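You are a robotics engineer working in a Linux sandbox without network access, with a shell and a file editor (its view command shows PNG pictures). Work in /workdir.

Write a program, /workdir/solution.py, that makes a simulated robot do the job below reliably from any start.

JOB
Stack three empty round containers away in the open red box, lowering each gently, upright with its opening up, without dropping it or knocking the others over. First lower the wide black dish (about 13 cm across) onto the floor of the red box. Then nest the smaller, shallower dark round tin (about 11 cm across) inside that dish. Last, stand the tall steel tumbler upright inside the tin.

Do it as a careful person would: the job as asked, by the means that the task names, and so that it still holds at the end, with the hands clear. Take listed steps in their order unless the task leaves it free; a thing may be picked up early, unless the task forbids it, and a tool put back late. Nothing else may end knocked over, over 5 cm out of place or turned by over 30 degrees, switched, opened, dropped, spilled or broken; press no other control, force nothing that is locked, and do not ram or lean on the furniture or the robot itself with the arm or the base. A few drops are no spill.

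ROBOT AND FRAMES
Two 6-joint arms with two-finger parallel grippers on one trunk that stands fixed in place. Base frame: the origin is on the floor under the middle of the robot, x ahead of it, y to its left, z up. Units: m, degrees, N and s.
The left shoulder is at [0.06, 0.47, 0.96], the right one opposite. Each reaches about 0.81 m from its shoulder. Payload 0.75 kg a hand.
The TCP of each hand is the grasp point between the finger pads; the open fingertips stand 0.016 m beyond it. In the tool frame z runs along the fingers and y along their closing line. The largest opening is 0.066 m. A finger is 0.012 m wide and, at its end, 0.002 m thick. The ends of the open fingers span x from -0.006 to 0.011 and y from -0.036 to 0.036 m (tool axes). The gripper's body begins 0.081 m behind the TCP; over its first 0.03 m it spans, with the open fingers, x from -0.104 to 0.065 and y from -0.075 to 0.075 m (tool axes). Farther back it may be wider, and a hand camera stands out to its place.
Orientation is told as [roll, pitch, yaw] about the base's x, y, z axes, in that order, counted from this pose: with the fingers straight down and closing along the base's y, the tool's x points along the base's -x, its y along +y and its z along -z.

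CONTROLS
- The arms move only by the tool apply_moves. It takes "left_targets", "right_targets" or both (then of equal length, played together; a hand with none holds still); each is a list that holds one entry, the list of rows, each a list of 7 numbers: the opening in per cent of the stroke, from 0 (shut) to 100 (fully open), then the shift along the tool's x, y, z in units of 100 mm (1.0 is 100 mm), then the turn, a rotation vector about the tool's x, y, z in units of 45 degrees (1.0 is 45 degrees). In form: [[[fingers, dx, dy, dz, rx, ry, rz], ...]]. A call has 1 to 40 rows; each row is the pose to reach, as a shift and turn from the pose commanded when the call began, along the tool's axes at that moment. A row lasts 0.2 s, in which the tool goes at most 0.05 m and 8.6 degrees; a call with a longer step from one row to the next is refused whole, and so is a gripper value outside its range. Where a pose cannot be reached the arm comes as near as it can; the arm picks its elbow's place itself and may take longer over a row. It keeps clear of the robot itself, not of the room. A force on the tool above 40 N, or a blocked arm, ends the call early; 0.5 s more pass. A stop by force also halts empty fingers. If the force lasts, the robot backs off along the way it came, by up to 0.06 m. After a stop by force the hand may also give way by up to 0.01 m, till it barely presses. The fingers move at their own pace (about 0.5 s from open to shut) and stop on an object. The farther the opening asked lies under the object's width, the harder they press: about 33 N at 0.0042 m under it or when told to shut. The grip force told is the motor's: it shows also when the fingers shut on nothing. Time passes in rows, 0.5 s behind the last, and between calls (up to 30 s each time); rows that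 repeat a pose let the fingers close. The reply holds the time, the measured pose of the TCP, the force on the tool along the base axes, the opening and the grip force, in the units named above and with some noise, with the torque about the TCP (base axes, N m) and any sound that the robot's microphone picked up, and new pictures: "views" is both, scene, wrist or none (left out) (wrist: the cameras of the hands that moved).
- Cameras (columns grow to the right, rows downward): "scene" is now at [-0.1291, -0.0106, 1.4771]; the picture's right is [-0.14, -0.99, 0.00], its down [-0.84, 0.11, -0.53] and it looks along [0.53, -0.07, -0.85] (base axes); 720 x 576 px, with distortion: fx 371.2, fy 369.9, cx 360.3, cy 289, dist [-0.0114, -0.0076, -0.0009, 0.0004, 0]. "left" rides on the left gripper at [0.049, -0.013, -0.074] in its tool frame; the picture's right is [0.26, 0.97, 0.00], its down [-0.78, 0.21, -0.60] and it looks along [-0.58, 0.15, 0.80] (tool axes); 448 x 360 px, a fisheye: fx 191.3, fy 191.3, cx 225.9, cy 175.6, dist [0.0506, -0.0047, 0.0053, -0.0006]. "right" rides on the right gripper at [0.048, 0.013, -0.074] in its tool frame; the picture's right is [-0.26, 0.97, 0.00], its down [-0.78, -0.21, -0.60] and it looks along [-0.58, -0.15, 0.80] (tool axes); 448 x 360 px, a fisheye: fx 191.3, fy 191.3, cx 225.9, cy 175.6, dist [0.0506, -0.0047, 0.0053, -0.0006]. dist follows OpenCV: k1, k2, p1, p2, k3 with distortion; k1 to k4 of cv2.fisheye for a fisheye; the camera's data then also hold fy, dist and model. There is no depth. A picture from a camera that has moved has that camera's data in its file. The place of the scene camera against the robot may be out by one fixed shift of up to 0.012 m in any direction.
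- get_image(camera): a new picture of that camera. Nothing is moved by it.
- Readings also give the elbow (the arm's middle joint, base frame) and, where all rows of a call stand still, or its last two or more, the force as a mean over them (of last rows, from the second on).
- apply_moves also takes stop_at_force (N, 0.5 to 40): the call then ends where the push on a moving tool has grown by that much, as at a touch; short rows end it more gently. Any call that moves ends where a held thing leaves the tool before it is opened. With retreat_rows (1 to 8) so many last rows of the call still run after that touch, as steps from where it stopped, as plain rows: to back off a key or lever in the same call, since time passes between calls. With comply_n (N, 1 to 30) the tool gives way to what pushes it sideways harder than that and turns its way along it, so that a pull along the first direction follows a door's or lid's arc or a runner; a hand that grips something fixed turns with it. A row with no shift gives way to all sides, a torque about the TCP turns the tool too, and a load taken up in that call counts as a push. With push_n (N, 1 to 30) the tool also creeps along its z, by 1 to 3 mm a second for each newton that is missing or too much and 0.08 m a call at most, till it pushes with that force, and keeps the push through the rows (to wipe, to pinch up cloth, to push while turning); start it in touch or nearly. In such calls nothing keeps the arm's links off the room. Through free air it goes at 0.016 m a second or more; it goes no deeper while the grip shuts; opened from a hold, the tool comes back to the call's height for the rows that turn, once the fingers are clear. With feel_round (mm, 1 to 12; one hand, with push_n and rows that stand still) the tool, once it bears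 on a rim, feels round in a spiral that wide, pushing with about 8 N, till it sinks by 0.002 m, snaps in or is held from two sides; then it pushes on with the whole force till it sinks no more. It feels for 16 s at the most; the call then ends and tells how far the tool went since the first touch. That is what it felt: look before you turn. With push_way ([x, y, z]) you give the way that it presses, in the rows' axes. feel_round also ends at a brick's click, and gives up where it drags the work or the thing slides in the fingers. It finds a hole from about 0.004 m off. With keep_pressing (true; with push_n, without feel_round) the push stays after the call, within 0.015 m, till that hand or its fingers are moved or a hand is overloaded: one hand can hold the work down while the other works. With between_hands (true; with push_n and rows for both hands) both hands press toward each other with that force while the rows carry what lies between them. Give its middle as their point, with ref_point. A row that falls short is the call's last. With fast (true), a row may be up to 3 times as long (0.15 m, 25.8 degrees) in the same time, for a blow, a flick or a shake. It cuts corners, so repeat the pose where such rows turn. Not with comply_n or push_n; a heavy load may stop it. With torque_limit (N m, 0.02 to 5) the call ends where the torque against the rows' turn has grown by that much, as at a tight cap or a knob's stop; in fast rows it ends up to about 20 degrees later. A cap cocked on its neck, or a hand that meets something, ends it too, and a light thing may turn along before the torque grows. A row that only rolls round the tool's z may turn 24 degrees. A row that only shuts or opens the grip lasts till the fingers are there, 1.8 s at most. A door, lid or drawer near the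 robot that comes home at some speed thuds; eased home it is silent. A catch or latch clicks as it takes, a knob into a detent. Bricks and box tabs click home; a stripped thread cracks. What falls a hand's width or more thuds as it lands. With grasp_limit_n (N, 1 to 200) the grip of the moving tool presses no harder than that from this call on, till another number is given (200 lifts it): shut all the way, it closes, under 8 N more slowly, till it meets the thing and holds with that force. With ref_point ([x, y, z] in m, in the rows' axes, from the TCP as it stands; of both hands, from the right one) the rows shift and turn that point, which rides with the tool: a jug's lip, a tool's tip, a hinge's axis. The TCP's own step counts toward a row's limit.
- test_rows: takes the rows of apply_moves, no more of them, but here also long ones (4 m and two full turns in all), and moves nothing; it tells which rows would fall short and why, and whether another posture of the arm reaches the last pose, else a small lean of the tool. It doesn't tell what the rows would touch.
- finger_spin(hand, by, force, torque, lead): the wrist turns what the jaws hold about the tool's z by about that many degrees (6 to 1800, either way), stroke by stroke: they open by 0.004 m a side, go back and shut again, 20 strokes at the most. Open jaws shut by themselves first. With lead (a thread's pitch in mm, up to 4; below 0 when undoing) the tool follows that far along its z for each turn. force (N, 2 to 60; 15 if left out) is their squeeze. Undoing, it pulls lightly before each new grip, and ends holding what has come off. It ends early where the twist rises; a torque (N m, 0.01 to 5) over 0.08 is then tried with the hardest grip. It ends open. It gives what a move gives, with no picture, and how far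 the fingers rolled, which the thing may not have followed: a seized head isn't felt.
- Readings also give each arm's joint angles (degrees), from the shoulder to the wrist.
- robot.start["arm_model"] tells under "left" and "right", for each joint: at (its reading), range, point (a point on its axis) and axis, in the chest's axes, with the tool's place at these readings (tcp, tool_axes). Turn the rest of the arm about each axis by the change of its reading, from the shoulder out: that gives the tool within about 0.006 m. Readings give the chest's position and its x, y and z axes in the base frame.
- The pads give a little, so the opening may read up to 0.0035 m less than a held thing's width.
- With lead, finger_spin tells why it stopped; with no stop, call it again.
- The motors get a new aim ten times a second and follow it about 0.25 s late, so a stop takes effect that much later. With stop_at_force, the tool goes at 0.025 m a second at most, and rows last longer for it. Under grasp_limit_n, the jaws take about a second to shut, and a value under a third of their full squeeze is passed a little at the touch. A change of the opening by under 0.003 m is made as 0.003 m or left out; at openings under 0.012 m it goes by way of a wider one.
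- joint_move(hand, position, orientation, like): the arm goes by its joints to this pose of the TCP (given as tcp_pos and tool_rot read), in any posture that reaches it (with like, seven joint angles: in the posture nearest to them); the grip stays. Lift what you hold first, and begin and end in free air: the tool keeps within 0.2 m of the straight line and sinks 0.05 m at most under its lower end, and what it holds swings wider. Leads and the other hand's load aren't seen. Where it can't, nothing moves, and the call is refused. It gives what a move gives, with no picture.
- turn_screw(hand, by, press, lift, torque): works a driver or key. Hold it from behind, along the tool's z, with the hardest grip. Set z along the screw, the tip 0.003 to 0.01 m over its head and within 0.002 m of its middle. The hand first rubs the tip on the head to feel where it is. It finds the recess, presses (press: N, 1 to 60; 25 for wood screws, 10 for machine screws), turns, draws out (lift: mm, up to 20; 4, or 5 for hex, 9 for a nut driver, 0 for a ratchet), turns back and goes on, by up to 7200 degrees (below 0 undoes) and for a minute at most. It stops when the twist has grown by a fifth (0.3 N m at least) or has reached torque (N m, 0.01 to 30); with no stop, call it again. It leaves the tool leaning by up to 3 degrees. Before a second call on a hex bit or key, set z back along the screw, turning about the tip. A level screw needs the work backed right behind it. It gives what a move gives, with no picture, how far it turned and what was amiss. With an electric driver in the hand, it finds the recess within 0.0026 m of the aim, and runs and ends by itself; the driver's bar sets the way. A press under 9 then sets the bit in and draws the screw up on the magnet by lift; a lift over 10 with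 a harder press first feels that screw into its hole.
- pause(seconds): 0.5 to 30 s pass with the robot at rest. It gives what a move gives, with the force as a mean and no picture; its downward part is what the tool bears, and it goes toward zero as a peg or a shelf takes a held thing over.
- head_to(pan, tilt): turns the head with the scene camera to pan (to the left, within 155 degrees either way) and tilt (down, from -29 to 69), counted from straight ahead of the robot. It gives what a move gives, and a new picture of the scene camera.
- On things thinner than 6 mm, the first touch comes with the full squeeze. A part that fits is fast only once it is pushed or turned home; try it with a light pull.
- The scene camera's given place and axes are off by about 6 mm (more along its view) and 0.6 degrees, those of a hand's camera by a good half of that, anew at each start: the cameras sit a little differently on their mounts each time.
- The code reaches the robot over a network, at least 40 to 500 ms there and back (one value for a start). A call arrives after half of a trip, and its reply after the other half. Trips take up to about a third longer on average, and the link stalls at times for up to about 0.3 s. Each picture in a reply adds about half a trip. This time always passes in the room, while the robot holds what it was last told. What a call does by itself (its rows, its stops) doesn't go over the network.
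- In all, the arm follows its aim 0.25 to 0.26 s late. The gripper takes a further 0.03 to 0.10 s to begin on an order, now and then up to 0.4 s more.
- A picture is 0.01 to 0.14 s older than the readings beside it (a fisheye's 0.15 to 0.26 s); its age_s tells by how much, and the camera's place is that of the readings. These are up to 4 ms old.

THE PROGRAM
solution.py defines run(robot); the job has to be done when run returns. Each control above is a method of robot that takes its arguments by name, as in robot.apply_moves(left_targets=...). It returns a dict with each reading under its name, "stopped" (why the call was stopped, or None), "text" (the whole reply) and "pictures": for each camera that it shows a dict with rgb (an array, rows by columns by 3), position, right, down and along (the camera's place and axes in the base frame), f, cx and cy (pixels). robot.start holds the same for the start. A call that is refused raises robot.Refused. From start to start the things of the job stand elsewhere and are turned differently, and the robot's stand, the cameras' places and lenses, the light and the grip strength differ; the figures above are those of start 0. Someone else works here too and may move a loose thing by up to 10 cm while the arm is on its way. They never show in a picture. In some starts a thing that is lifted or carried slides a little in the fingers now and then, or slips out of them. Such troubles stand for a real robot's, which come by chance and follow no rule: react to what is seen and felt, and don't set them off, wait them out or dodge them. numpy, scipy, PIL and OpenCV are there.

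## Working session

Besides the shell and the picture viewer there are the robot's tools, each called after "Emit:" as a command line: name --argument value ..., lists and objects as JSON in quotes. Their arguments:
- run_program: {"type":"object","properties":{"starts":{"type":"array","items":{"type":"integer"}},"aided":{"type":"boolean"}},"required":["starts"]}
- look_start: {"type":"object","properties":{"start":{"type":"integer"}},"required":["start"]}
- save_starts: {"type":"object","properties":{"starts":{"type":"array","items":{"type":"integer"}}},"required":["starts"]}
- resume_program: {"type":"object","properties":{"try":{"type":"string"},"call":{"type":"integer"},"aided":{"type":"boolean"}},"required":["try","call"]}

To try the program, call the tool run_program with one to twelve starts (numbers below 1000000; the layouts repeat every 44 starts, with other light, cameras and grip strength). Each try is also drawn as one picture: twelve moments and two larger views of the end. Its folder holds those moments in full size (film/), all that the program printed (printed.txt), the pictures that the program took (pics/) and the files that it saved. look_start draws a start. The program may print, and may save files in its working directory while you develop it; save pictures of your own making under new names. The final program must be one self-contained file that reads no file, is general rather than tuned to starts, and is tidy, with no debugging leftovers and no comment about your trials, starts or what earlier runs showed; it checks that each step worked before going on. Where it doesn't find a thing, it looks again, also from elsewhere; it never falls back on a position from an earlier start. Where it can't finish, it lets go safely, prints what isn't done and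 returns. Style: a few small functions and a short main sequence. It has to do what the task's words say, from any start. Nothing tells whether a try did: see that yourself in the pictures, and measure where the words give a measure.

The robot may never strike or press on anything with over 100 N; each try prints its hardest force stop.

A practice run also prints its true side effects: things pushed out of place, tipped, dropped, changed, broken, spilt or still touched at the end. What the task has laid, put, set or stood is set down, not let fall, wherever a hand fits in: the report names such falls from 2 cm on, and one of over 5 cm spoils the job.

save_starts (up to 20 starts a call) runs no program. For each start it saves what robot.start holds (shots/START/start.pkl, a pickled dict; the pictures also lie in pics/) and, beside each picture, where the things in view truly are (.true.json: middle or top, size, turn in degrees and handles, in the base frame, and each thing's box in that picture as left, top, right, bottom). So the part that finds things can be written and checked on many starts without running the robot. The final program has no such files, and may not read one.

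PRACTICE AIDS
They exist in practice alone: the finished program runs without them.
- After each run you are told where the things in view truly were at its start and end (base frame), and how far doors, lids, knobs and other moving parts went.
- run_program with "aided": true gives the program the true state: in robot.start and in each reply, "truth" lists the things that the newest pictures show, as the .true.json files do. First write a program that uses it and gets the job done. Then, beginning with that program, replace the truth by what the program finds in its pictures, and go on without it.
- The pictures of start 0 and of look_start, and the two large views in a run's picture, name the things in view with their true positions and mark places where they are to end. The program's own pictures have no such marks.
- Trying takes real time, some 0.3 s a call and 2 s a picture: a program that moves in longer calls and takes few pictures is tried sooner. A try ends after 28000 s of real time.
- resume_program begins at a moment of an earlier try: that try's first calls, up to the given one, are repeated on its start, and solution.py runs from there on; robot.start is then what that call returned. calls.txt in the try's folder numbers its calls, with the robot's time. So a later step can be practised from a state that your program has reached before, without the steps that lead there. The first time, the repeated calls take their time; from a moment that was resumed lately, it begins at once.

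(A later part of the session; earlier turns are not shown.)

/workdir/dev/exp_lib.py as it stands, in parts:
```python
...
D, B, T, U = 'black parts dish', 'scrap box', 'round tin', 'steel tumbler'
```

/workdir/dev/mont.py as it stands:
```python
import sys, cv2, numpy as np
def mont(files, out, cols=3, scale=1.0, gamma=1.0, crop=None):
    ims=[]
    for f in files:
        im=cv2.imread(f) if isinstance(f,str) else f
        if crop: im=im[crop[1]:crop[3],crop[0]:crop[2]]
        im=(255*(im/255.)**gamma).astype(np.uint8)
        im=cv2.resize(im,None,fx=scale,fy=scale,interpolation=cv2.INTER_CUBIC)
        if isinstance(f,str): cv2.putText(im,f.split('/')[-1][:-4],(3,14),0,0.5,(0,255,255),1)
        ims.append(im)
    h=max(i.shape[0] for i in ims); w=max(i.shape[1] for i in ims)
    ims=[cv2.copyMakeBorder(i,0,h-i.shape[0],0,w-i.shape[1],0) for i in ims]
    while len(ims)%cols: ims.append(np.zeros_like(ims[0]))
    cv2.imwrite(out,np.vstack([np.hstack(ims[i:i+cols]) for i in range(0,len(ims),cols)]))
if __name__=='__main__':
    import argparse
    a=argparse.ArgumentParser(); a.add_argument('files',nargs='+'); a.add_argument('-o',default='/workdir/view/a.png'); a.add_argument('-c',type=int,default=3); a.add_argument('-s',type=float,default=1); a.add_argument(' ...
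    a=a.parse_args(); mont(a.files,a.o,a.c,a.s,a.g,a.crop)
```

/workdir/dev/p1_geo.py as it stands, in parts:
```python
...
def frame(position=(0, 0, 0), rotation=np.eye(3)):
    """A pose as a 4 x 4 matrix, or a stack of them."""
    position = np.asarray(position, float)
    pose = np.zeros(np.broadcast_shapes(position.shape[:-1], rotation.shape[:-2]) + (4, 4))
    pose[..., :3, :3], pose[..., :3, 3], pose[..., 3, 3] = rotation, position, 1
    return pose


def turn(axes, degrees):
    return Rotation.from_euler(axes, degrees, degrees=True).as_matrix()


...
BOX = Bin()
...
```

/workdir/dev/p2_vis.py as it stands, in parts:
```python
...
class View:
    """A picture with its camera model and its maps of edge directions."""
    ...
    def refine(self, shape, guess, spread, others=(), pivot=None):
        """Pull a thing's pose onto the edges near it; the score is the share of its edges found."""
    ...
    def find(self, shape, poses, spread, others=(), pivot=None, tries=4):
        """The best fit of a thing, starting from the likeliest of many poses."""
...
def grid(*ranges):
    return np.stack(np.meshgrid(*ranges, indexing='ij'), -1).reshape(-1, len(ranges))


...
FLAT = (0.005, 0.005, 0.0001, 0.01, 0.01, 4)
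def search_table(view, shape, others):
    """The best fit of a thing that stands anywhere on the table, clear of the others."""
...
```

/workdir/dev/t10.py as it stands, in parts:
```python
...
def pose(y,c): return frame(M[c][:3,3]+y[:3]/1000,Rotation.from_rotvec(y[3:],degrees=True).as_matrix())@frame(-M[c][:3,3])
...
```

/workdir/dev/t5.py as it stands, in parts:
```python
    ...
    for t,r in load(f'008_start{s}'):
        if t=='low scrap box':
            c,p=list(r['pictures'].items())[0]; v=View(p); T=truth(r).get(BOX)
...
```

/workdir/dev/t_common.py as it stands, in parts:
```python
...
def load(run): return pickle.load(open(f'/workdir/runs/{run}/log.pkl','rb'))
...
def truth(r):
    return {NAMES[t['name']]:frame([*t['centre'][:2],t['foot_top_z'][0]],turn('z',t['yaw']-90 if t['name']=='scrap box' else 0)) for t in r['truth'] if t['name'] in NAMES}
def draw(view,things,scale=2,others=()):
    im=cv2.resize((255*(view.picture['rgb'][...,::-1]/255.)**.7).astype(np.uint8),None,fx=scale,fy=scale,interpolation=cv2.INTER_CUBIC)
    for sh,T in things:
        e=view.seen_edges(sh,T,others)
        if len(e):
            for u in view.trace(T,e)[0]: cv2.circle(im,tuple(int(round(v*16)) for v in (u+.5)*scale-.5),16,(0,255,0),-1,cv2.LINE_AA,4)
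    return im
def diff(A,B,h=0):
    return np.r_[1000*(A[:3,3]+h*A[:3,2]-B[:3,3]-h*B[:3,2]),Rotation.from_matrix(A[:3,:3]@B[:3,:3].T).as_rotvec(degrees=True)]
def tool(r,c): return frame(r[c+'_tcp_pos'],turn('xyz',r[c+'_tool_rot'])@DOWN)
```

```bash
cd /workdir/dev; cat p2_vis.py; cat p3_kin.py
```

```text
# ---------------------------------------------------------------- seeing

Fit = collections.namedtuple('Fit', 'pose score found covariance')


def nudged(pose, pivot, change):
    """A pose shifted by change[:3] and turned about the pivot by change[3:] (degrees)."""
    return frame(pivot + change[:3], Rotation.from_rotvec(change[3:], degrees=True).as_matrix()) @ frame(-pivot) @ pose


def top_of(shape, pose):
    return pose[:3, 3] + shape.height * pose[:3, 2]


def hides(shape, pose, points, eye):
    """Which points a thing hides from the eye."""
    points, eye = carry(np.linalg.inv(pose), points), carry(np.linalg.inv(pose), eye[None])[0]
    way = eye - points
    start, end = np.clip(np.add.outer([-0.002, shape.height + 0.002], -points[:, 2]) / np.maximum(way[:, 2], 1e-3), 0, 1)
    ray = points[:, None] + way[:, None] * np.linspace(start, end, 41)[1:].T[..., None]
    outside, top = shape.outside(ray)
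    solid = (ray[..., 2] < top - 0.001) & (ray[..., 2] > 0)
    through_wall = ((outside[:, 1:] * outside[:, :-1] < 0) & solid[:, 1:] & solid[:, :-1]).any(1)
    return through_wall | (points[:, 2] < -0.002) & (outside[:, 0] < 0)


class View:
    """A picture with its camera model and its maps of edge directions."""

    def __init__(self, picture, camera=None):
        self.picture = picture
        camera = camera_of(picture) if camera is None else camera
        self.eye, self.axes = camera[:3, 3], camera[:3, :3]
        rgb = np.log(picture['rgb'].astype(np.float32) + 10)
        self.redness = np.clip((rgb[..., 0] - rgb[..., 1:].max(2) - 0.2) / 0.8, 0, 1)
        self.grey_edges, self.red_edges = edge_map(rgb.mean(2), 0.01), edge_map(self.redness, 0.05)
        self.inner_red, self.clear = cv2.erode(self.redness, np.ones((9, 9))), np.ones_like(self.redness)
        if picture['model'] == 'fisheye':
            v, u = np.indices(self.clear.shape)
            self.clear[np.hypot(u - picture['cx'], v - picture['cy']) > 1.17 * picture['f']] = 0

    def cover(self, points):
        """Leave out the part of the picture that a convex body with these corners takes."""
        cv2.fillConvexPoly(self.clear, cv2.convexHull(self.project(points).astype(np.int32)), 0)

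    def project(self, points):
        x, y, z = np.moveaxis((points - self.eye) @ self.axes, -1, 0)
        pic, k, r = self.picture, self.picture['dist'], np.hypot(x, y) + 1e-9
        if pic['model'] == 'fisheye':
            t = np.minimum(np.arctan2(r, z), 1.6)
            bent = t * np.polyval([k[3], k[2], k[1], k[0], 1], t * t)
        else:
            t = np.tan(np.minimum(np.arctan2(r, z), 1.1))
            bent = t * np.polyval([k[4], k[1], k[0], 1], t * t)
        return np.stack([pic['cx'] + pic['f'] * bent * x / r, pic['cy'] + pic['fy'] * bent * y / r], -1)

    def trace(self, pose, edges):
        """The pixels and the normals of a thing's edges."""
        a, b = self.project(carry(pose, edges[:, 0])), self.project(carry(pose, edges[:, 1]))
        normal = (b - a)[..., ::-1] * [1, -1]
        return (a + b) / 2, normal / (np.linalg.norm(normal, axis=-1, keepdims=True) + 1e-9)

    def seen_edges(self, shape, pose, others=()):
        edges = shape.edges(carry(np.linalg.inv(pose), self.eye[None])[0])
        points = carry(pose, edges.mean(1))
        seen = sample(self.clear, self.project(points)[None])[0] > 0.99
        if shape is BOX:
            seen &= sample(self.inner_red, self.project(points)[None])[0] < 0.5
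        for thing in ((shape, pose), *others):
            seen &= ~hides(*thing, points, self.eye)
        return edges[seen]

    def refine(self, shape, guess, spread, others=(), pivot=None):
        """Pull a thing's pose onto the edges near it; the score is the share of its edges found."""
        field, spread = self.red_edges if shape is BOX else self.grey_edges, np.array(spread, float)
        pivot = top_of(shape, guess) if pivot is None else pivot
        x = np.zeros(6)
        for width in (4, 3, 2.5, 2, 1.5, 1.5, 1.2, 1.2):
            poses = np.array([nudged(guess, pivot, (x + d) * spread) for d in np.vstack([np.zeros(6), np.eye(6) / 100])])
            edges = self.seen_edges(shape, poses[0], others)
            if len(edges) < 12:
                return Fit(guess, 0.0, 0.0, np.diag(spread ** 2))
            (pixels, *shifted), (normal, *_) = self.trace(poses, edges)
            slope = 100 * ((shifted - pixels) * normal).sum(2).T
            offsets = np.linspace(-2.5, 2.5, 21) * width
            for _ in range(3):
                across = response(field, pixels[:, None] + offsets[:, None] * normal[:, None], normal[:, None])
                pull = np.maximum(across, 0) ** 2 * np.exp(-0.5 * (offsets / width) ** 2) * width / 4
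                weight = pull.sum(1) / (pull.sum(1) + 0.15) / (2 * width) ** 2
                covariance = np.linalg.inv(slope.T * weight @ slope + np.eye(6))
                step = covariance @ (slope.T @ (weight * (pull @ offsets) / (pull.sum(1) + 1e-9)) - x)
                x, pixels = x + step, pixels + (slope @ step)[:, None] * normal
        found = np.clip(across[:, 8:13].max(1) / 0.6, -1, 1).sum()
        return Fit(nudged(guess, pivot, x * spread), found / len(edges), found, covariance * np.outer(spread, spread))

    def find(self, shape, poses, spread, others=(), pivot=None, tries=4):
        """The best fit of a thing, starting from the likeliest of many poses."""
        field = cv2.GaussianBlur(self.red_edges if shape is BOX else self.grey_edges, (0, 0), 2 if shape is BOX else 1.2)
        field *= self.clear[..., None]
        edges = shape.edges(carry(np.linalg.inv(poses[len(poses) // 2]), self.eye[None])[0])[::2]
        score = np.concatenate([response(field, *self.trace(poses[i:i + 2000], edges)).mean(1)
                                for i in range(0, len(poses), 2000)])
        fits = []
        for _ in range(tries):
            best = poses[score.argmax()]
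            fits.append(self.refine(shape, best, spread, others, pivot))
            score[(np.linalg.norm(poses[:, :3, 3] - best[:3, 3], axis=1) < 0.01) & (poses[:, :3, 0] @ best[:3, 0] > 0.9)] = -1
        return max(fits, key=lambda fit: fit.found if shape is BOX else fit.score)


def camera_of(picture):
    return frame(picture['position'], np.column_stack([picture[k] for k in ('right', 'down', 'along')]))


def edge_map(image, noise):
    """The gradient with its angle doubled, scaled so that any clean edge gives about 1."""
    image = cv2.GaussianBlur(image, (0, 0), 0.6)
    gx, gy = cv2.Sobel(image, -1, 1, 0) / 8, cv2.Sobel(image, -1, 0, 1) / 8
    power = cv2.GaussianBlur(gx * gx + gy * gy, (0, 0), 2.5) + noise ** 2
    return np.dstack([gx * gx - gy * gy, 2 * gx * gy]) / (2.5 * power[..., None])


def sample(image, pixels):
    return cv2.remap(image, pixels.astype(np.float32), None, cv2.INTER_LINEAR)


def response(field, pixels, normal):
    """How clearly the picture shows an edge with this normal at these pixels."""
    found, nx, ny = sample(field, pixels), normal[..., 0], normal[..., 1]
    return found[..., 0] * (nx * nx - ny * ny) + found[..., 1] * 2 * nx * ny


def grid(*ranges):
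    return np.stack(np.meshgrid(*ranges, indexing='ij'), -1).reshape(-1, len(ranges))


def distance_to(shape, pose, points):
    """How far points are from a thing taken as solid."""
    local = carry(np.linalg.inv(pose), points)
    return np.maximum(shape.outside(local)[0], local[..., 2] - shape.height)


FLAT = (0.005, 0.005, 0.0001, 0.01, 0.01, 4)


def search_table(view, shape, others):
    """The best fit of a thing that stands anywhere on the table, clear of the others."""
    step = 0.008 if shape is BOX else 0.004
    spots = grid(np.arange(0.28, 0.72, step), np.arange(-0.68, 0.62, step), [TABLE])
    if shape is BOX:
        spots = spots[sample(cv2.blur(view.redness, (31, 31)), view.project(spots + 0.06 * UP)[None])[0] > 0.3]
        yaws = np.tile(np.arange(0, 360, 8), len(spots))
        spots = np.repeat(spots, 45, axis=0)
    else:
        for other in others:
            spots = spots[distance_to(*other, spots) > shape.foot - 0.012]
        yaws = np.degrees(np.arctan2(spots[:, 1] - view.eye[1], spots[:, 0] - view.eye[0]))
    if len(spots) == 0:
        return Fit(None, 0.0, 0.0, None)
    return view.find(shape, frame(spots, turn('z', yaws[:, None])), FLAT, others, tries=8)


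def table_edge(view, nearest):
    """The x of the table's front edge: the last long line before the nearest thing."""
    xs = np.arange(0.2, nearest, 0.002)
    line = polyline([(0, -0.45, TABLE), (0, 0.45, TABLE)], 0.005)
    strength = np.max([response(view.grey_edges, *view.trace(frame(np.outer(xs, [1, 0, 0]), turn('z', a)), line)).mean(1)
                       for a in np.arange(-2, 2.1, 0.5)], 0)
    return xs[strength > 0.5][-1] if (strength > 0.5).any() else nearest


# ---------------------------------------------------------------- the arms' geometry

UPPER, FORE, HAND = 0.3059, 0.3000, 0.1997
SHOULDERS = {'left': np.array([0.06, 0.47, 0.96]), 'right': np.array([0.06, -0.47, 0.96])}
DOWN = np.diag([-1.0, 1.0, -1.0])


def wrist_of(pose):
    return pose[..., :3, 3] - HAND * pose[..., :3, 2]


def joints_of(pose, side):
    """Waist, shoulder, elbow and the wrist's three angles (degrees) for a stack of tool poses."""
    w = wrist_of(pose) - SHOULDERS[side]
    d = np.linalg.norm(w, axis=-1)
    waist, slope = np.arctan2(w[:, 1], w[:, 0]), np.arccos(w[:, 2] / d)
    upper = slope - np.arccos(np.minimum((UPPER ** 2 + d * d - FORE ** 2) / (2 * UPPER * d), 1))
    fore = slope + np.arccos(np.minimum((FORE ** 2 + d * d - UPPER ** 2) / (2 * FORE * d), 1))
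    wrist = Rotation.from_euler('ZY', np.column_stack([waist, fore])).inv() * Rotation.from_matrix(pose[:, :3, :3])
    return np.degrees(np.column_stack([waist, upper, fore - upper, wrist.as_euler('ZYZ')]))


def links_of(joints, side):
    """The frame behind each joint, and last the tool's, for one set of joint angles."""
    frames = [frame(SHOULDERS[side])]
    for axis, angle, length in zip('zyyzyzz', [*joints, 0], (0, 0, UPPER, FORE, 0, 0, HAND)):
        frames.append(frames[-1] @ frame(length * UP, turn(axis, angle)))
    return np.array(frames[1:])


def joint_torques(links, force, torque):
    """The motors' spare torques: the arm's three show in the force, the wrist's three in the torque."""
    axes = np.array([links[j, :3, column] for j, column in enumerate((2, 1, 1, 2, 1, 2))])
    return (axes * np.vstack([np.cross(links[3, :3, 3] - links[:3, :3, 3], force), [torque] * 3])).sum(1)
```

```bash
cd /workdir/dev; cat t_common.py; cat t13.py; cat plan0.py; cat plan1.py
```

```text
import pickle, time, sys, glob
exec(open('/workdir/dev/p1_geo.py').read()); exec(open('/workdir/dev/p2_vis.py').read()); exec(open('/workdir/dev/p3_kin.py').read())
from mont import mont
np.set_printoptions(linewidth=200,suppress=True,precision=1)
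def load(run): return pickle.load(open(f'/workdir/runs/{run}/log.pkl','rb'))
NAMES={'black parts dish':DISH,'round tin':TIN,'steel tumbler':TUMBLER,'scrap box':BOX}
def truth(r):
    return {NAMES[t['name']]:frame([*t['centre'][:2],t['foot_top_z'][0]],turn('z',t['yaw']-90 if t['name']=='scrap box' else 0)) for t in r['truth'] if t['name'] in NAMES}
def draw(view,things,scale=2,others=()):
    im=cv2.resize((255*(view.picture['rgb'][...,::-1]/255.)**.7).astype(np.uint8),None,fx=scale,fy=scale,interpolation=cv2.INTER_CUBIC)
    for sh,T in things:
        e=view.seen_edges(sh,T,others)
        if len(e):
            for u in view.trace(T,e)[0]: cv2.circle(im,tuple(int(round(v*16)) for v in (u+.5)*scale-.5),16,(0,255,0),-1,cv2.LINE_AA,4)
    return im
def diff(A,B,h=0):
    return np.r_[1000*(A[:3,3]+h*A[:3,2]-B[:3,3]-h*B[:3,2]),Rotation.from_matrix(A[:3,:3]@B[:3,:3].T).as_rotvec(degrees=True)]
def tool(r,c): return frame(r[c+'_tcp_pos'],turn('xyz',r[c+'_tool_rot'])@DOWN)
from t_common import *
import json
np.set_printoptions(precision=1)
def go(s,pic,T):
    v=View(pic); P={}; row=f'{s}'
    for sh in(BOX,DISH,TIN,TUMBLER):
        f=search_table(v,sh,list(P.items())); P[sh]=f.pose; d=diff(f.pose,T[sh]) if sh in T else np.full(6,99)
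        ok='' if np.hypot(*d[:2])<30 and (sh is not BOX or abs(d[5])<3) else 'BAD'
        if sh is BOX: g=v.refine(BOX,f.pose@frame(rotation=turn('z',180)),FLAT); row+=f' box {f.score:.2f} {f.found:.0f} ({g.score:.2f} {g.found:.0f}){ok}'
        else: row+=f' {sh.name[:3]} {f.score:.2f}{ok}'+(f' ({search_table(v,sh,list(P.items())).score:.2f})' if s>=100 else '')
    print(row,'edge %.3f'%table_edge(v,.42),flush=True)
if sys.argv[1]=='a':
    for s in range(100,111):
        r=[r for t,r in load(f'008_start{s}') if t=='survey'][0]; go(s,r['pictures']['scene'],truth(r))
for s in range(0,12) if sys.argv[1]=='a' else range(12,44):
    r=pickle.load(open(f'/workdir/shots/{s}/start.pkl','rb'))
    go(s,r['pictures']['scene'],truth({'truth':json.load(open(f'/workdir/shots/{s}/pics/000_scene.true.json'))['things']}))
import numpy as np, json, itertools
from scipy.spatial.transform import Rotation as Rot
def layout(s):
    t={}
    for c in ['left','right','scene']:
        for x in json.load(open(f'/workdir/shots/{s}/pics/000_{c}.true.json'))['things']: t[x['name']]=x
    return {k:np.array(t[n]['centre'][:2]) for k,n in (('dish','black parts dish'),('tin','round tin'),('tum','steel tumbler'),('box','scrap box'))}, t['scrap box']['yaw']-90
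SH={'L':np.array([.06,.47,.96]),'R':np.array([.06,-.47,.96])}
def grip_pts(g=0.01):
    P=[]
    for z,hx,oy in ((-.012,.014,.013),(-.03,.021,.02),(-.05,.028,.027),(-.07,.021,.027)):
        P+=[(x,s*(oy+g/2),z) for x in(-hx,0,hx) for s in(-1,1)]
    P+=[(x,y,-.081) for x in(-.021,-.007,.007,.021) for y in np.linspace(-.075,.075,16)]
    P+=[(x,y,-.105) for x in(-.025,.025) for y in np.linspace(-.075,.075,6)]
    P+=[(x,y,z) for x,z in((-.04,-.09),(-.05,-.118),(-.06,-.118),(-.07,-.115),(-.08,-.11),(-.092,-.105),(-.104,-.099),(-.118,-.135)) for y in(-.022,0,.022)]
    P+=[(x,y,z) for x,z in((.035,-.083),(.045,-.077),(.055,-.072),(.066,-.085)) for y in(-.026,0,.026)]
    return np.array(P)
WALLS=np.array([[0,.0715,.1175,.003,.125],[0,-.0715,.1175,.003,.125],[-.110,0,.0075,.075,.125],[.1145,0,.003,.075,.07],[.1155,.068,.002,.007,.125],[.1155,-.068,.002,.007,.125]])
def wall_clear(P):
    d=np.abs(P[...,None,:2]-WALLS[:,:2])-WALLS[:,2:4]; dz=P[...,None,2]-.75-WALLS[:,4]
    q=np.concatenate([d,dz[...,None]],-1)
    return (np.linalg.norm(np.maximum(q,0),axis=-1)+np.minimum(q.max(-1),0)).min((-1,-2))
def pose(c,r,zr,az,flip,tilt,lean,depth):
    # y along outward radial
    R=Rot.from_euler('ZXY',np.column_stack([az-90,-lean,tilt]),degrees=True).as_matrix()@np.diag([-1.,1,-1])
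    R=R*np.stack([flip,flip,np.ones_like(flip)],-1)[:,None,:]
    a=np.radians(az); rim=np.column_stack([c[...,0]+r*np.cos(a),c[...,1]+r*np.sin(a),zr+0*a])
    return rim+R[:,:,2]*(depth-.016)[:,None],R
if __name__=='__main__':
    G=grip_pts()
    for name,r,zr,h,leans,depths in (('dish',.065,.80,.046,(11,5,0,-4),(.013,.018)),('tin',.053,.788,.032,(0,-4,-8),(.013,.018))):
        g=np.array(list(itertools.product((-.025,-.012,0,.012,.025,.032),np.r_[np.arange(-40,41,10),np.arange(140,221,10)],(1,-1),(-20,-15,-10,-5,0,5,10,15,20),leans,depths)),float)
        u,az,fl,t,le,de=g.T
        c=np.column_stack([u-(0.004*np.cos(np.radians(az)) if name=='tin' else 0),0*u])
        p,R=pose(c,r,zr,az,fl,t,le,de)
        cl=wall_clear(p[:,None]+np.einsum('nij,kj->nki',R,G))
        w=p-.2*R[:,:,2]
        print(name)
        out=[]
        for s in range(44):
            o,yaw=layout(s); Rb=Rot.from_euler('z',yaw,degrees=True).as_matrix(); W=w@Rb.T+np.r_[o['box'],0]
            row=f'{s:2d} box {o["box"]} front {((yaw+180)%360-180):5.0f} '; best=9
            for arm in 'LR':
                lo=np.linalg.norm(W-SH[arm],axis=1); hi=np.linalg.norm(W+[0,0,.885+h-zr]-SH[arm],axis=1)
                ok=cl>=.004
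                simple=ok&(t==0)&(le==leans[0])&(de>.015)
                i=np.where(ok)[0][np.argmin(hi[ok])]; best=min(best,hi[simple].min())
                if hi[i]<.64: row+=f'| {arm} simple {hi[simple].min():.3f} best {hi[i]:.3f} lo {lo[i]:.3f} {g[i]} '
            if best>.585: print(row)
import numpy as np, json, itertools, time, sys
from scipy.spatial.transform import Rotation as Rot
from plan0 import layout, grip_pts, WALLS, SH
np.set_printoptions(suppress=True,linewidth=200,precision=3)
G=grip_pts()
KIND={'dish':dict(r=.065,h=.046,flare=11,depths=(.022,.014)),'tin':dict(r=.053,h=.032,flare=0,depths=(.019,.013)),'tum':dict(r=.036,h=.114,flare=4,depths=(.025,))}
L1,L2,L3=.3059,.3,.2
def ik(p,R,sh):
    w=p-L3*R[...,2]-sh; d=np.linalg.norm(w,axis=-1); psi=np.arctan2(w[...,1],w[...,0])
    beta=np.arccos(w[...,2]/d)+np.arccos(np.clip((L2**2+d*d-L1**2)/(2*L2*d),-1,1))
    c,s,cb,sb=np.cos(psi),np.sin(psi),np.cos(beta),np.sin(beta)
    f=np.stack([c*sb,s*sb,cb],-1)
    m=np.einsum('...i,...ij->...j',f,R)
    return d,np.degrees(np.arccos(np.clip(m[...,2],-1,1))),np.degrees(np.arctan2(m[...,1],-m[...,0]))
def options(k):
    K=KIND[k]
    grips=np.array(list(itertools.product((1,-1),range(-35,36,5),K['depths'])),float)
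    st=np.array(list(itertools.product(range(0,360,15),(0,5,11) if k=='dish' else (0,5))),float)
    fl,t,de=[np.repeat(v,len(st)) for v in grips.T]; az,dr=[np.tile(v,len(grips)) for v in st.T]
    return grips,st,fl,t,de,az,dr
def costs(k,spots,zb,world,yaw0=0,inbox=False):
    K=KIND[k]; grips,st,fl,t,de,az,dr=options(k); az=az+yaw0
    R=Rot.from_euler('ZXY',np.column_stack([az-90,dr-K['flare'],t]),degrees=True).as_matrix()@np.diag([-1.,1,-1])
    R=R*np.stack([fl,fl,np.ones_like(fl)],-1)[:,None,:]
    a=np.radians(az); off=np.column_stack([K['r']*np.cos(a),K['r']*np.sin(a),zb+K['h']+0*a])+R[:,:,2]*(de-.016)[:,None]
    pts=(off[:,None]+np.einsum('nij,kj->nki',R,G if inbox or k!='x' else G)).astype(np.float32)
    out=[];arg=[];info=[]
    bc,yaw=world['box']; c,s=np.cos(np.radians(yaw)),np.sin(np.radians(yaw))
    for sp in spots:
        p=off+[*sp,0]; C=[]
        for arm in 'LR':
            d0,b0,s0=ik(p,R,SH[arm]); d1,b1,s1=ik(p+[0,0,.893-zb],R,SH[arm])
            d=np.maximum(d0,d1)
            C.append(np.where((d<.597)&(np.minimum(b0,b1)>22)&(np.maximum(b0,b1)<120)&(np.maximum(abs(s0),abs(s1))<165),(np.maximum(d-.565,0)/.03)**2,np.inf))
        C=np.array(C); ok=np.isfinite(C).any(0)
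        P=pts[ok]+np.array([*sp,0],np.float32); x,y,z=P[...,0]-bc[0],P[...,1]-bc[1],P[...,2]-.75
        u,v=c*x+s*y,c*y-s*x; cl=z.min(1)
        for wu,wv,hu,hv,h in (WALLS if inbox else [(0,0,.1175,.075,.125)]):
            q=np.maximum(abs(u-wu)-hu,0)**2+np.maximum(abs(v-wv)-hv,0)**2+np.maximum(z-h,0)**2; cl=np.minimum(cl,np.sqrt(q.min(1)))
        for n,cc in world['cups'].items():
            if n!=k: cl=np.minimum(cl,np.sqrt((np.maximum(np.hypot(P[...,0]-cc[0],P[...,1]-cc[1])-KIND[n]['r'],0)**2+np.maximum(z-KIND[n]['h'],0)**2).min(1)))
        lo,hi=(.002,.010) if inbox else (.006,.02)
        full=np.zeros(len(ok)); full[ok]=cl
        C+=np.where(full>lo,2*(np.maximum(hi-full,0)/(hi-lo))**2,np.inf)+(dr/(11 if k=='dish' else 7))**2+.5*(t/20)**2+.5*(de<.015)
        C=C.reshape(2*len(grips),len(st)); out.append(C.min(1)); arg.append(C.argmin(1)); info.append(full.reshape(len(grips),-1))
    return np.array(out),np.array(arg),info,grips,st
def free_spots(k,world):
    r=KIND[k]['r']; bc,yaw=world['box']; c,s=np.cos(np.radians(yaw)),np.sin(np.radians(yaw)); S=[]
    for x in np.arange(world['edge']+r+.012,.56,.025):
        for y in np.arange(-.3,.301,.02):
            u,v=c*(x-bc[0])+s*(y-bc[1]),c*(y-bc[1])-s*(x-bc[0])
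            if np.hypot(max(abs(u)-.1175,0),max(abs(v)-.075,0))<r+.02: continue
            if any(np.hypot(x-cc[0],y-cc[1])<r+KIND[n]['r']+.025 for n,cc in world['cups'].items() if n!=k): continue
            if max(np.hypot(x-.06,y-.47),np.hypot(x-.06,y+.47))<.78: S.append((x,y))
    return np.array(S+[(2,2)])
if __name__=='__main__':
  for s in range(44):
    o,yaw=layout(s); t0=time.time()
    edge=min(min(o[k][0]-KIND[k]['r'] for k in KIND),o['box'][0]-.11*abs(np.cos(np.radians(yaw)))-.07*abs(np.sin(np.radians(yaw))),.33)
    world={'box':(o['box'],yaw),'cups':{k:o[k] for k in KIND},'edge':edge}
    ax=np.array([np.cos(np.radians(yaw)),np.sin(np.radians(yaw))]); US=(-.025,-.012,0,.012,.025,.032); res={}
    for k,zb in (('dish',.754),('tin',.756),('tum',.758)):
        A=costs(k,[o[k]],.75,world); Z=costs(k,[o['box']+u*ax for u in US],zb,world,yaw,True); S=free_spots(k,world); M=costs(k,S,.75,world)
        grips,st=A[3:]; n=len(grips); rows=[]
        def desc(X,i,g): return f'az{st[X[1][i,g],0]:.0f} dr{st[X[1][i,g],1]:.0f} cl{1000*X[2][i][g%n,X[1][i,g]]:.0f}'
        def gd(g): return f'{"LR"[g//n]} t{grips[g%n,1]:.0f} d{grips[g%n,2]*1000:.0f}'
        for i,u in enumerate(US):
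            d=A[0][0]+Z[0][i]; g=d.argmin(); best=(d[g],f'{gd(g)} [{desc(A,0,g)} > {desc(Z,i,g)}]')
            a=A[0][0]+M[0]; b=M[0]+Z[0][i]; tot=a.min(1)+b.min(1)+3; j=tot.argmin()
            if tot[j]<best[0]: best=(tot[j],f'{gd(a[j].argmin())} via {S[j]} {gd(b[j].argmin())} [{desc(M,j,b[j].argmin())} > {desc(Z,i,b[j].argmin())}]')
            rows.append(best)
        res[k]=rows; del world['cups'][k]
    i=np.argmin([sum(res[k][i][0] for k in res) for i in range(len(US))])
    print(s,'u',US[i],' | '.join(f'{k} {res[k][i][0]:.1f} {res[k][i][1] if res[k][i][0]>2 else res[k][i][1][:1]}' for k in res),flush=True)
```

```bash
cd /workdir/dev; cat exp_lib.py; cat ../solution.py; cat t11.py; cat mont.py; ls ../runs; ls ../runs/006_start0 | head; sed -n 1,40p ../runs/006_start0/calls.txt
```

```text
import pickle, numpy as np, cv2
from scipy.spatial.transform import Rotation as Rot
R0 = np.diag([-1., 1., -1.])
def rpy2R(r): return Rot.from_euler('xyz', r, degrees=True).as_matrix() @ R0
def R2rpy(R): return Rot.from_matrix(R @ R0).as_euler('xyz', degrees=True)
def rv(ax, deg): return Rot.from_rotvec(np.array(ax) * np.radians(deg)).as_matrix()
LOG = []
class Bot:
    def __init__(s, robot):
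        s.r = robot; s.last = dict(robot.start); s.grip = {'left': 100, 'right': 100}; s.cmd = {}
        LOG.append(('start', robot.start))
    def note(s, tag, rep):
        rep = dict(rep); rep['cmd'] = dict(s.cmd); s.last.update(rep); LOG.append((tag, rep)); return rep
    def pose(s, h): return np.array(s.last[h + '_tcp_pos']), rpy2R(s.last[h + '_tool_rot'])
    def jm(s, h, p, R):
        rep = s.r.joint_move(hand=h, position=[float(v) for v in p], orientation=[float(v) for v in R2rpy(R)])
        s.cmd[h] = (np.array(p, float), R); return s.note('jm', rep)
    def to(s, h, p, R, grip=None, step=0.04, hold=0, tag='to', **kw):
        p0, Rc = s.cmd[h]
        if grip is not None: s.grip[h] = grip
        dt, wt = Rc.T @ (np.array(p) - p0), Rot.from_matrix(Rc.T @ R).as_rotvec()
        n = int(max(1, np.ceil(np.linalg.norm(dt) / step), np.ceil(np.degrees(np.linalg.norm(wt)) / 8)))
        rows = [[s.grip[h], *(dt * k / n * 10), *(np.degrees(wt) * k / n / 45)] for k in range(1, n + 1)]
        rows += [rows[-1]] * hold
        rep = s.r.apply_moves(**{h + '_targets': [[[float(v) for v in r] for r in rows]]}, **kw)
        s.cmd[h] = (np.array(p, float), R)
        return s.note(tag, rep)
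    def go(s, h, p, R, **kw):
        pm, Rm = s.pose(h); pc, Rc = s.cmd[h]
        return s.to(h, pc + np.array(p) - pm, R @ Rm.T @ Rc, **kw)
    def stay(s, h, **kw): return s.to(h, *s.cmd[h], **kw)
    def pic(s, cam, tag): return s.note(tag, s.r.get_image(camera=cam))
    def tr(s, name):
        for t in s.last['truth']:
            if t['name'] == name: return t
    def show(s, tag, h, *names):
        L = s.last
        print(tag, 'tcp', L[h + '_tcp_pos'], L[h + '_tool_rot'], 'F', L[h + '_force'], 'w', L[h + '_grip_width'], L[h + '_finger_force'], L['stopped'], *[(n[-4:], s.tr(n)['centre'], 'tilt', s.tr(n)['tilt']) for n in names if s.tr(n)])
def dump():
    pickle.dump(LOG, open('log.pkl', 'wb'))
D, B, T, U = 'black parts dish', 'scrap box', 'round tin', 'steel tumbler'
import pickle, numpy as np, cv2
from scipy.spatial.transform import Rotation as Rot
R0 = np.diag([-1., 1., -1.])
def rpy2R(r): return Rot.from_euler('xyz', r, degrees=True).as_matrix() @ R0
def R2rpy(R): return Rot.from_matrix(R @ R0).as_euler('xyz', degrees=True)
def rv(ax, deg): return Rot.from_rotvec(np.array(ax) * np.radians(deg)).as_matrix()
LOG = []
class Bot:
    def __init__(s, robot):
        s.r = robot; s.last = dict(robot.start); s.grip = {'left': 100, 'right': 100}; s.cmd = {}
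        LOG.append(('start', robot.start))
    def note(s, tag, rep):
        rep = dict(rep); rep['cmd'] = dict(s.cmd); s.last.update(rep); LOG.append((tag, rep)); return rep
    def pose(s, h): return np.array(s.last[h + '_tcp_pos']), rpy2R(s.last[h + '_tool_rot'])
    def jm(s, h, p, R):
        rep = s.r.joint_move(hand=h, position=[float(v) for v in p], orientation=[float(v) for v in R2rpy(R)])
        s.cmd[h] = (np.array(p, float), R); return s.note('jm', rep)
    def to(s, h, p, R, grip=None, step=0.04, hold=0, tag='to', **kw):
        p0, Rc = s.cmd[h]
        if grip is not None: s.grip[h] = grip
        dt, wt = Rc.T @ (np.array(p) - p0), Rot.from_matrix(Rc.T @ R).as_rotvec()
        n = int(max(1, np.ceil(np.linalg.norm(dt) / step), np.ceil(np.degrees(np.linalg.norm(wt)) / 8)))
        rows = [[s.grip[h], *(dt * k / n * 10), *(np.degrees(wt) * k / n / 45)] for k in range(1, n + 1)]
        rows += [rows[-1]] * hold
        rep = s.r.apply_moves(**{h + '_targets': [[[float(v) for v in r] for r in rows]]}, **kw)
        s.cmd[h] = (np.array(p, float), R)
        return s.note(tag, rep)
    def go(s, h, p, R, **kw):
        pm, Rm = s.pose(h); pc, Rc = s.cmd[h]
        return s.to(h, pc + np.array(p) - pm, R @ Rm.T @ Rc, **kw)
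    def stay(s, h, **kw): return s.to(h, *s.cmd[h], **kw)
    def pic(s, cam, tag): return s.note(tag, s.r.get_image(camera=cam))
    def tr(s, name):
        for t in s.last['truth']:
            if t['name'] == name: return t
    def show(s, tag, h, *names):
        L = s.last
        print(tag, 'tcp', L[h + '_tcp_pos'], L[h + '_tool_rot'], 'F', L[h + '_force'], 'w', L[h + '_grip_width'], L[h + '_finger_force'], L['stopped'], *[(n[-4:], s.tr(n)['centre'], 'tilt', s.tr(n)['tilt']) for n in names if s.tr(n)])
def dump():
    pickle.dump(LOG, open('log.pkl', 'wb'))
D, B, T, U = 'black parts dish', 'scrap box', 'round tin', 'steel tumbler'
def run(robot):
    b = Bot(robot)
    try:
        R = rpy2R([0, 0, 40]); p = np.array([0.45, -0.15, 1.0])
        b.jm('left', [0.28, 0.58, 1.08], rpy2R([0, 0, 0])); b.jm('right', p, R)
        def pr(t):
            pm, Rm = b.pose('right'); print(t, np.round((pm - p) * 1000, 1).tolist(), np.round(R2rpy(Rm) - [0, 0, 40], 1).tolist(), b.last['time_s'])
        for d in (-30, -33, -36, -39, -42, -45, -46, -47, -48, -49): b.to('right', p + [0, 0, d / 1000], R); pr(d)
        for s in (0.5, 2, 8): b.note('p', robot.pause(seconds=s)); pr('pause')
        for d in (-44, -39, -34, -29, -24, -19, -14, -9, 30): b.to('right', p + [0, 0, d / 1000], R); pr(d)
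        for s in (0.5, 2, 8): b.note('p', robot.pause(seconds=s)); pr('pause')
        b.to('right', p + [0, 0, -.04], R, step=0.04); pr('fast -40'); b.note('p', robot.pause(seconds=1)); pr('pause')
        b.to('right', p + [0, 0, .03], R); b.to('right', p + [0, 0, -.04], R, step=0.005); pr('slow -40'); b.note('p', robot.pause(seconds=1)); pr('pause')
    finally:
        dump()
from t_common import *
np.set_printoptions(precision=1)
keys,Y=pickle.load(open('mount.pkl','rb'))
def tool(r,c): return frame(r[c+'_tcp_pos'],turn('xyz',r[c+'_tool_rot'])@np.diag([-1.,1,-1]))
err=[];sc=[]
for s in range(40):
    r=pickle.load(open(f'/workdir/shots/{s}/start.pkl','rb'))
    for c in('left','right'):
        v=View(r['pictures'][c]); T=tool(r,c); C=np.linalg.inv(T)@frame(v.eye,v.axes); v.eye,v.axes=np.array([.0487,.0128*(1 if c=='right' else -1),-.0744]),C[:3,:3]
        g=grid(*[np.arange(-.008,.0081,.001)]*3)
        F,q=v.find(Fingers(),frame(g),[.003,.003,.003,.2,.2,.2],tries=1)[0]; err.append(F[:3,3]*1000-Y[keys.index((s,c))][:3]); sc.append(q)
print(np.std(err,0),np.abs(err).max(0),np.sort(sc)[:8].round(2).tolist())
D={sh:[] for sh in NAMES.values()}
for s in range(100,111):
    for t,r in load(f'008_start{s}'):
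        if t[:4] in('high','low '):
            c=list(r['pictures'])[0]; sh=NAMES[t.split(' ',1)[1]]; v=View(r['pictures'][c]); T=truth(r).get(sh); K=tool(r,c)
            v.eye=v.eye-K[:3,:3]@Y[keys.index((s,c))][:3]/1000
            g=grid(np.arange(-.024,.025,.003),np.arange(-.024,.025,.003),[-.008,0,.008])
            F,q=v.find(sh,frame(g)@T,[.01,.01,.01,4,4,4])[0]
            D[sh].append((s,c,v,F,T,K,r[c+'_joint angles'],q))
for sh,L in D.items():
    print(sh.name)
    for a,b in zip(L[::2],L[1::2]):
        out=[]
        for s,c,v,F,T,K,q,sc in(a,b):
            w=K[:3,3]-.2*K[:3,2]-[.06,.47 if c=='left' else -.47,.96]; A=turn('z',np.degrees(np.arctan2(w[1],w[0])))
            if sh is not BOX: T=T.copy(); z=F[:3,2]; F=F.copy(); F[:3,:3]=Rotation.align_vectors([z],[UP])[0].as_matrix()
            K2=T@np.linalg.inv(F)@K
            out.append(np.r_[1000*(K2[:3,3]-K[:3,3])@A,Rotation.from_matrix(K2[:3,:3]@K[:3,:3].T).as_rotvec(degrees=True)@A])
        print(s,c[0],'high',out[0],'low-high',out[1]-out[0],'lean r,t',np.degrees(K[:3,2]@A)[:2].round(),'q',np.array(a[6]).round()[[1,3,4,5]],np.array(b[6]).round()[[1,3,4,5]])
pickle.dump({sh.name:[(x[3],) for x in L] for sh,L in D.items()},open('/tmp/f.pkl','wb'))
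a=np.linspace(0,2*np.pi,49); ring=np.column_stack([np.cos(a),np.sin(a),0*a]); R=np.arange(.019,.0301,.001); acc=0
for s,c,v,F,*_ in D[TUMBLER]:
    ok=~hides(TUMBLER,F,carry(F,polyline(.025*ring+.003*UP,1).mean(1)),v.eye)
    acc=acc+np.array([v.response(v.grey_edges,*[x[None] for x in v.trace(F,polyline(r*ring+.003*UP,1))])[0][ok].sum() for r in R])
print(R*1000,acc)
import sys, cv2, numpy as np
def mont(files, out, cols=3, scale=1.0, gamma=1.0, crop=None):
    ims=[]
    for f in files:
        im=cv2.imread(f) if isinstance(f,str) else f
        if crop: im=im[crop[1]:crop[3],crop[0]:crop[2]]
        im=(255*(im/255.)**gamma).astype(np.uint8)
        im=cv2.resize(im,None,fx=scale,fy=scale,interpolation=cv2.INTER_CUBIC)
        if isinstance(f,str): cv2.putText(im,f.split('/')[-1][:-4],(3,14),0,0.5,(0,255,255),1)
        ims.append(im)
    h=max(i.shape[0] for i in ims); w=max(i.shape[1] for i in ims)
    ims=[cv2.copyMakeBorder(i,0,h-i.shape[0],0,w-i.shape[1],0) for i in ims]
    while len(ims)%cols: ims.append(np.zeros_like(ims[0]))
    cv2.imwrite(out,np.vstack([np.hstack(ims[i:i+cols]) for i in range(0,len(ims),cols)]))
if __name__=='__main__':
    import argparse
    a=argparse.ArgumentParser(); a.add_argument('files',nargs='+'); a.add_argument('-o',default='/workdir/view/a.png'); a.add_argument('-c',type=int,default=3); a.add_argument('-s',type=float,default=1); a.add_argument('-g',type=float,default=1); a.add_argument('--crop',type=int,nargs=4)
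    a=a.parse_args(); mont(a.files,a.o,a.c,a.s,a.g,a.crop)
004_start0
005_start0
006_start0
007_start8
008_start100
008_start101
008_start102
008_start103
008_start104
008_start105
008_start106
008_start107
008_start108
008_start109
008_start110
009_start0
calls.txt
film
film.png
log.pkl
pics
printed.txt
solution.py
1 3.2 s apply_moves
2 4.8 s head_to
3 8.5 s apply_moves
4 10.3 s apply_moves
5 11.6 s apply_moves
6 13.6 s apply_moves
7 16.3 s apply_moves
8 18.6 s apply_moves
9 21.6 s apply_moves
10 25.7 s apply_moves
11 28.0 s apply_moves
12 30.0 s apply_moves
13 32.3 s apply_moves
14 34.5 s apply_moves
15 36.5 s apply_moves
16 38.4 s apply_moves
17 40.7 s apply_moves
18 42.7 s apply_moves
19 44.7 s apply_moves
20 46.8 s apply_moves
21 48.5 s apply_moves
22 50.3 s apply_moves
23 53.4 s apply_moves
24 55.8 s apply_moves
25 58.2 s apply_moves
```

View /workdir/start0/pics/000_scene.png

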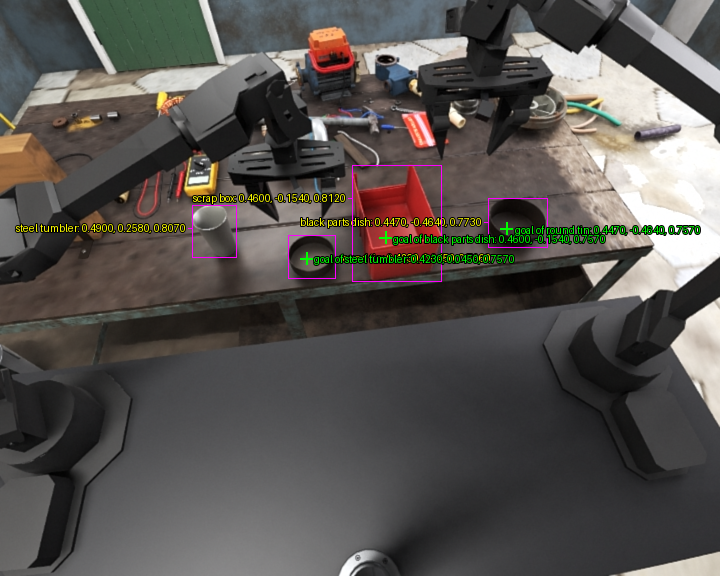

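```bash
cd /workdir/dev; cat > t14.py <<'EOF'
from t_common import *
import json
def go(s,pic,T):
    v=View(pic); f=search_table(v,BOX,[]); g=v.refine(BOX,f.pose@frame(rotation=turn('z',180)),FLAT)
    if abs(diff(f.pose,T[BOX])[5])>90: f,g=g,f
    return s,f.found,f.found/f.score,g.found,g.found/max(g.score,.01),(np.degrees(np.arctan2(T[BOX][1,0],T[BOX][0,0])))
R=[]
for s in range(100,111):
    r=[r for t,r in load(f'008_start{s}') if t=='survey'][0]; R.append(go(s,r['pictures']['scene'],truth(r)))
for s in range(0,44):
    r=pickle.load(open(f'/workdir/shots/{s}/start.pkl','rb'))
    R.append(go(s,r['pictures']['scene'],truth({'truth':json.load(open(f'/workdir/shots/{s}/pics/000_scene.true.json'))['things']})))
R=np.array(R); np.save('/tmp/fb.npy',R)
for lam in (0,.2,.3,.4,.5,.6,.7):
    m=(R[:,1]-lam*R[:,2])-(R[:,3]-lam*R[:,4]); o=np.argsort(m)[:8]
    print(lam,[(int(R[i,0]),round(m[i],1),int(R[i,5])) for i in o])
EOF
OMP_NUM_THREADS=1 python t14.py
```

```text
0 [(30, np.float64(-6.5), -97), (36, np.float64(-4.2), 61), (104, np.float64(-3.5), -89), (25, np.float64(-0.7), 71), (18, np.float64(2.6), -4), (16, np.float64(3.8), -89), (28, np.float64(6.8), -42), (2, np.float64(7.0), -171)]
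0.2 [(30, np.float64(-2.7), -97), (11, np.float64(-1.7), -179), (104, np.float64(-0.5), -89), (36, np.float64(0.4), 61), (18, np.float64(1.4), -4), (2, np.float64(3.0), -171), (25, np.float64(3.1), 71), (15, np.float64(5.2), -170)]
0.3 [(11, np.float64(-6.1), -179), (30, np.float64(-0.8), -97), (18, np.float64(0.8), -4), (2, np.float64(1.0), -171), (104, np.float64(1.0), -89), (15, np.float64(2.2), -170), (36, np.float64(2.7), 61), (25, np.float64(5.0), 71)]
0.4 [(11, np.float64(-10.5), -179), (2, np.float64(-1.0), -171), (15, np.float64(-0.8), -170), (18, np.float64(0.2), -4), (30, np.float64(1.1), -97), (104, np.float64(2.5), -89), (4, np.float64(3.5), -175), (36, np.float64(5.0), 61)]
0.5 [(11, np.float64(-14.9), -179), (15, np.float64(-3.8), -170), (2, np.float64(-3.0), -171), (18, np.float64(-0.4), -4), (4, np.float64(0.4), -175), (14, np.float64(2.3), 137), (30, np.float64(3.0), -97), (104, np.float64(4.0), -89)]
0.6 [(11, np.float64(-19.3), -179), (15, np.float64(-6.8), -170), (2, np.float64(-5.0), -171), (4, np.float64(-2.7), -175), (14, np.float64(-1.1), 137), (18, np.float64(-1.0), -4), (102, np.float64(3.3), 137), (40, np.float64(3.4), -171)]
0.7 [(11, np.float64(-23.7), -179), (15, np.float64(-9.8), -170), (2, np.float64(-7.0), -171), (4, np.float64(-5.8), -175), (14, np.float64(-4.5), 137), (18, np.float64(-1.6), -4), (102, np.float64(-1.1), 137), (40, np.float64(-0.5), -171)]
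```

```bash
cd /workdir/dev; cat > t15.py <<'EOF'
from t_common import *
keys,Y=pickle.load(open('mount.pkl','rb')); ims=[]
for s in range(100,111):
    for t,r in load(f'008_start{s}'):
        if t in('high scrap box','low scrap box'):
            c=list(r['pictures'])[0]; v=View(r['pictures'][c]); T=truth(r).get(BOX); K=tool(r,c)
            v.eye=v.eye-K[:3,:3]@Y[keys.index((s,c))][:3]/1000
            g=grid(np.arange(-.024,.025,.004),np.arange(-.024,.025,.004),[-.008,0,.008])
            f=v.find(BOX,frame(g)@T,[.01,.01,.01,4,4,4]); b=v.find(BOX,frame(g)@T@frame(rotation=turn('z',180)),[.01,.01,.01,4,4,4])
            print(s,t[:4],c[0],'true %.2f %.0f  flipped %.2f %.0f'%(f.score,f.found,b.score,b.found),diff(f.pose,T,.125),K[:3,3].round(2))
            if t[0]=='h': ims.append(draw(v,[(BOX,f.pose)],1))
mont(ims,'/workdir/view/a.png',4)
EOF
OMP_NUM_THREADS=1 python t15.py
```

```text
102 high r true 0.73 84  flipped 0.64 56 [-10.5 -10.3  -4.3   1.3   2.8  -2. ] [ 0.5 -0.1  1. ]
102 low  r true 0.60 72  flipped 0.47 58 [-9.9 -7.1 -1.6  1.6  0.6 -0. ] [ 0.5 -0.1  0.9]
103 high r true 0.82 104  flipped 0.53 68 [-1.  -0.8  2.2 -2.3 -2.9 -0.6] [ 0.5 -0.1  1. ]
103 low  r true 0.61 83  flipped 0.52 47 [-0.4  0.4  1.8 -2.4 -1.9 -0.4] [ 0.5 -0.1  0.9]
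104 high r true 0.82 100  flipped 0.52 70 [-1.  -1.3  2.7  1.6  2.3 -2.6] [ 0.5 -0.2  1. ]
104 low  r true 0.54 63  flipped 0.50 39 [-1.2 -1.   2.6  1.2  1.7 -2.3] [ 0.5 -0.2  0.9]
106 high r true 0.75 96  flipped 0.51 68 [ 3.8 -8.   0.8 -0.6  2.3 -3.4] [ 0.5 -0.2  1. ]
106 low  r true 0.68 87  flipped 0.40 53 [ 4.9 -6.8  1.4 -1.1  2.8 -3.3] [ 0.5 -0.2  0.9]
109 high r true 0.72 97  flipped 0.64 74 [ 8.1 -0.3  4.4 -1.7 -0.1  2.3] [ 0.5 -0.2  1. ]
109 low  r true 0.61 88  flipped 0.44 60 [ 7.2  1.1  3.9 -1.9 -0.2  2.6] [ 0.5 -0.2  0.9]
```

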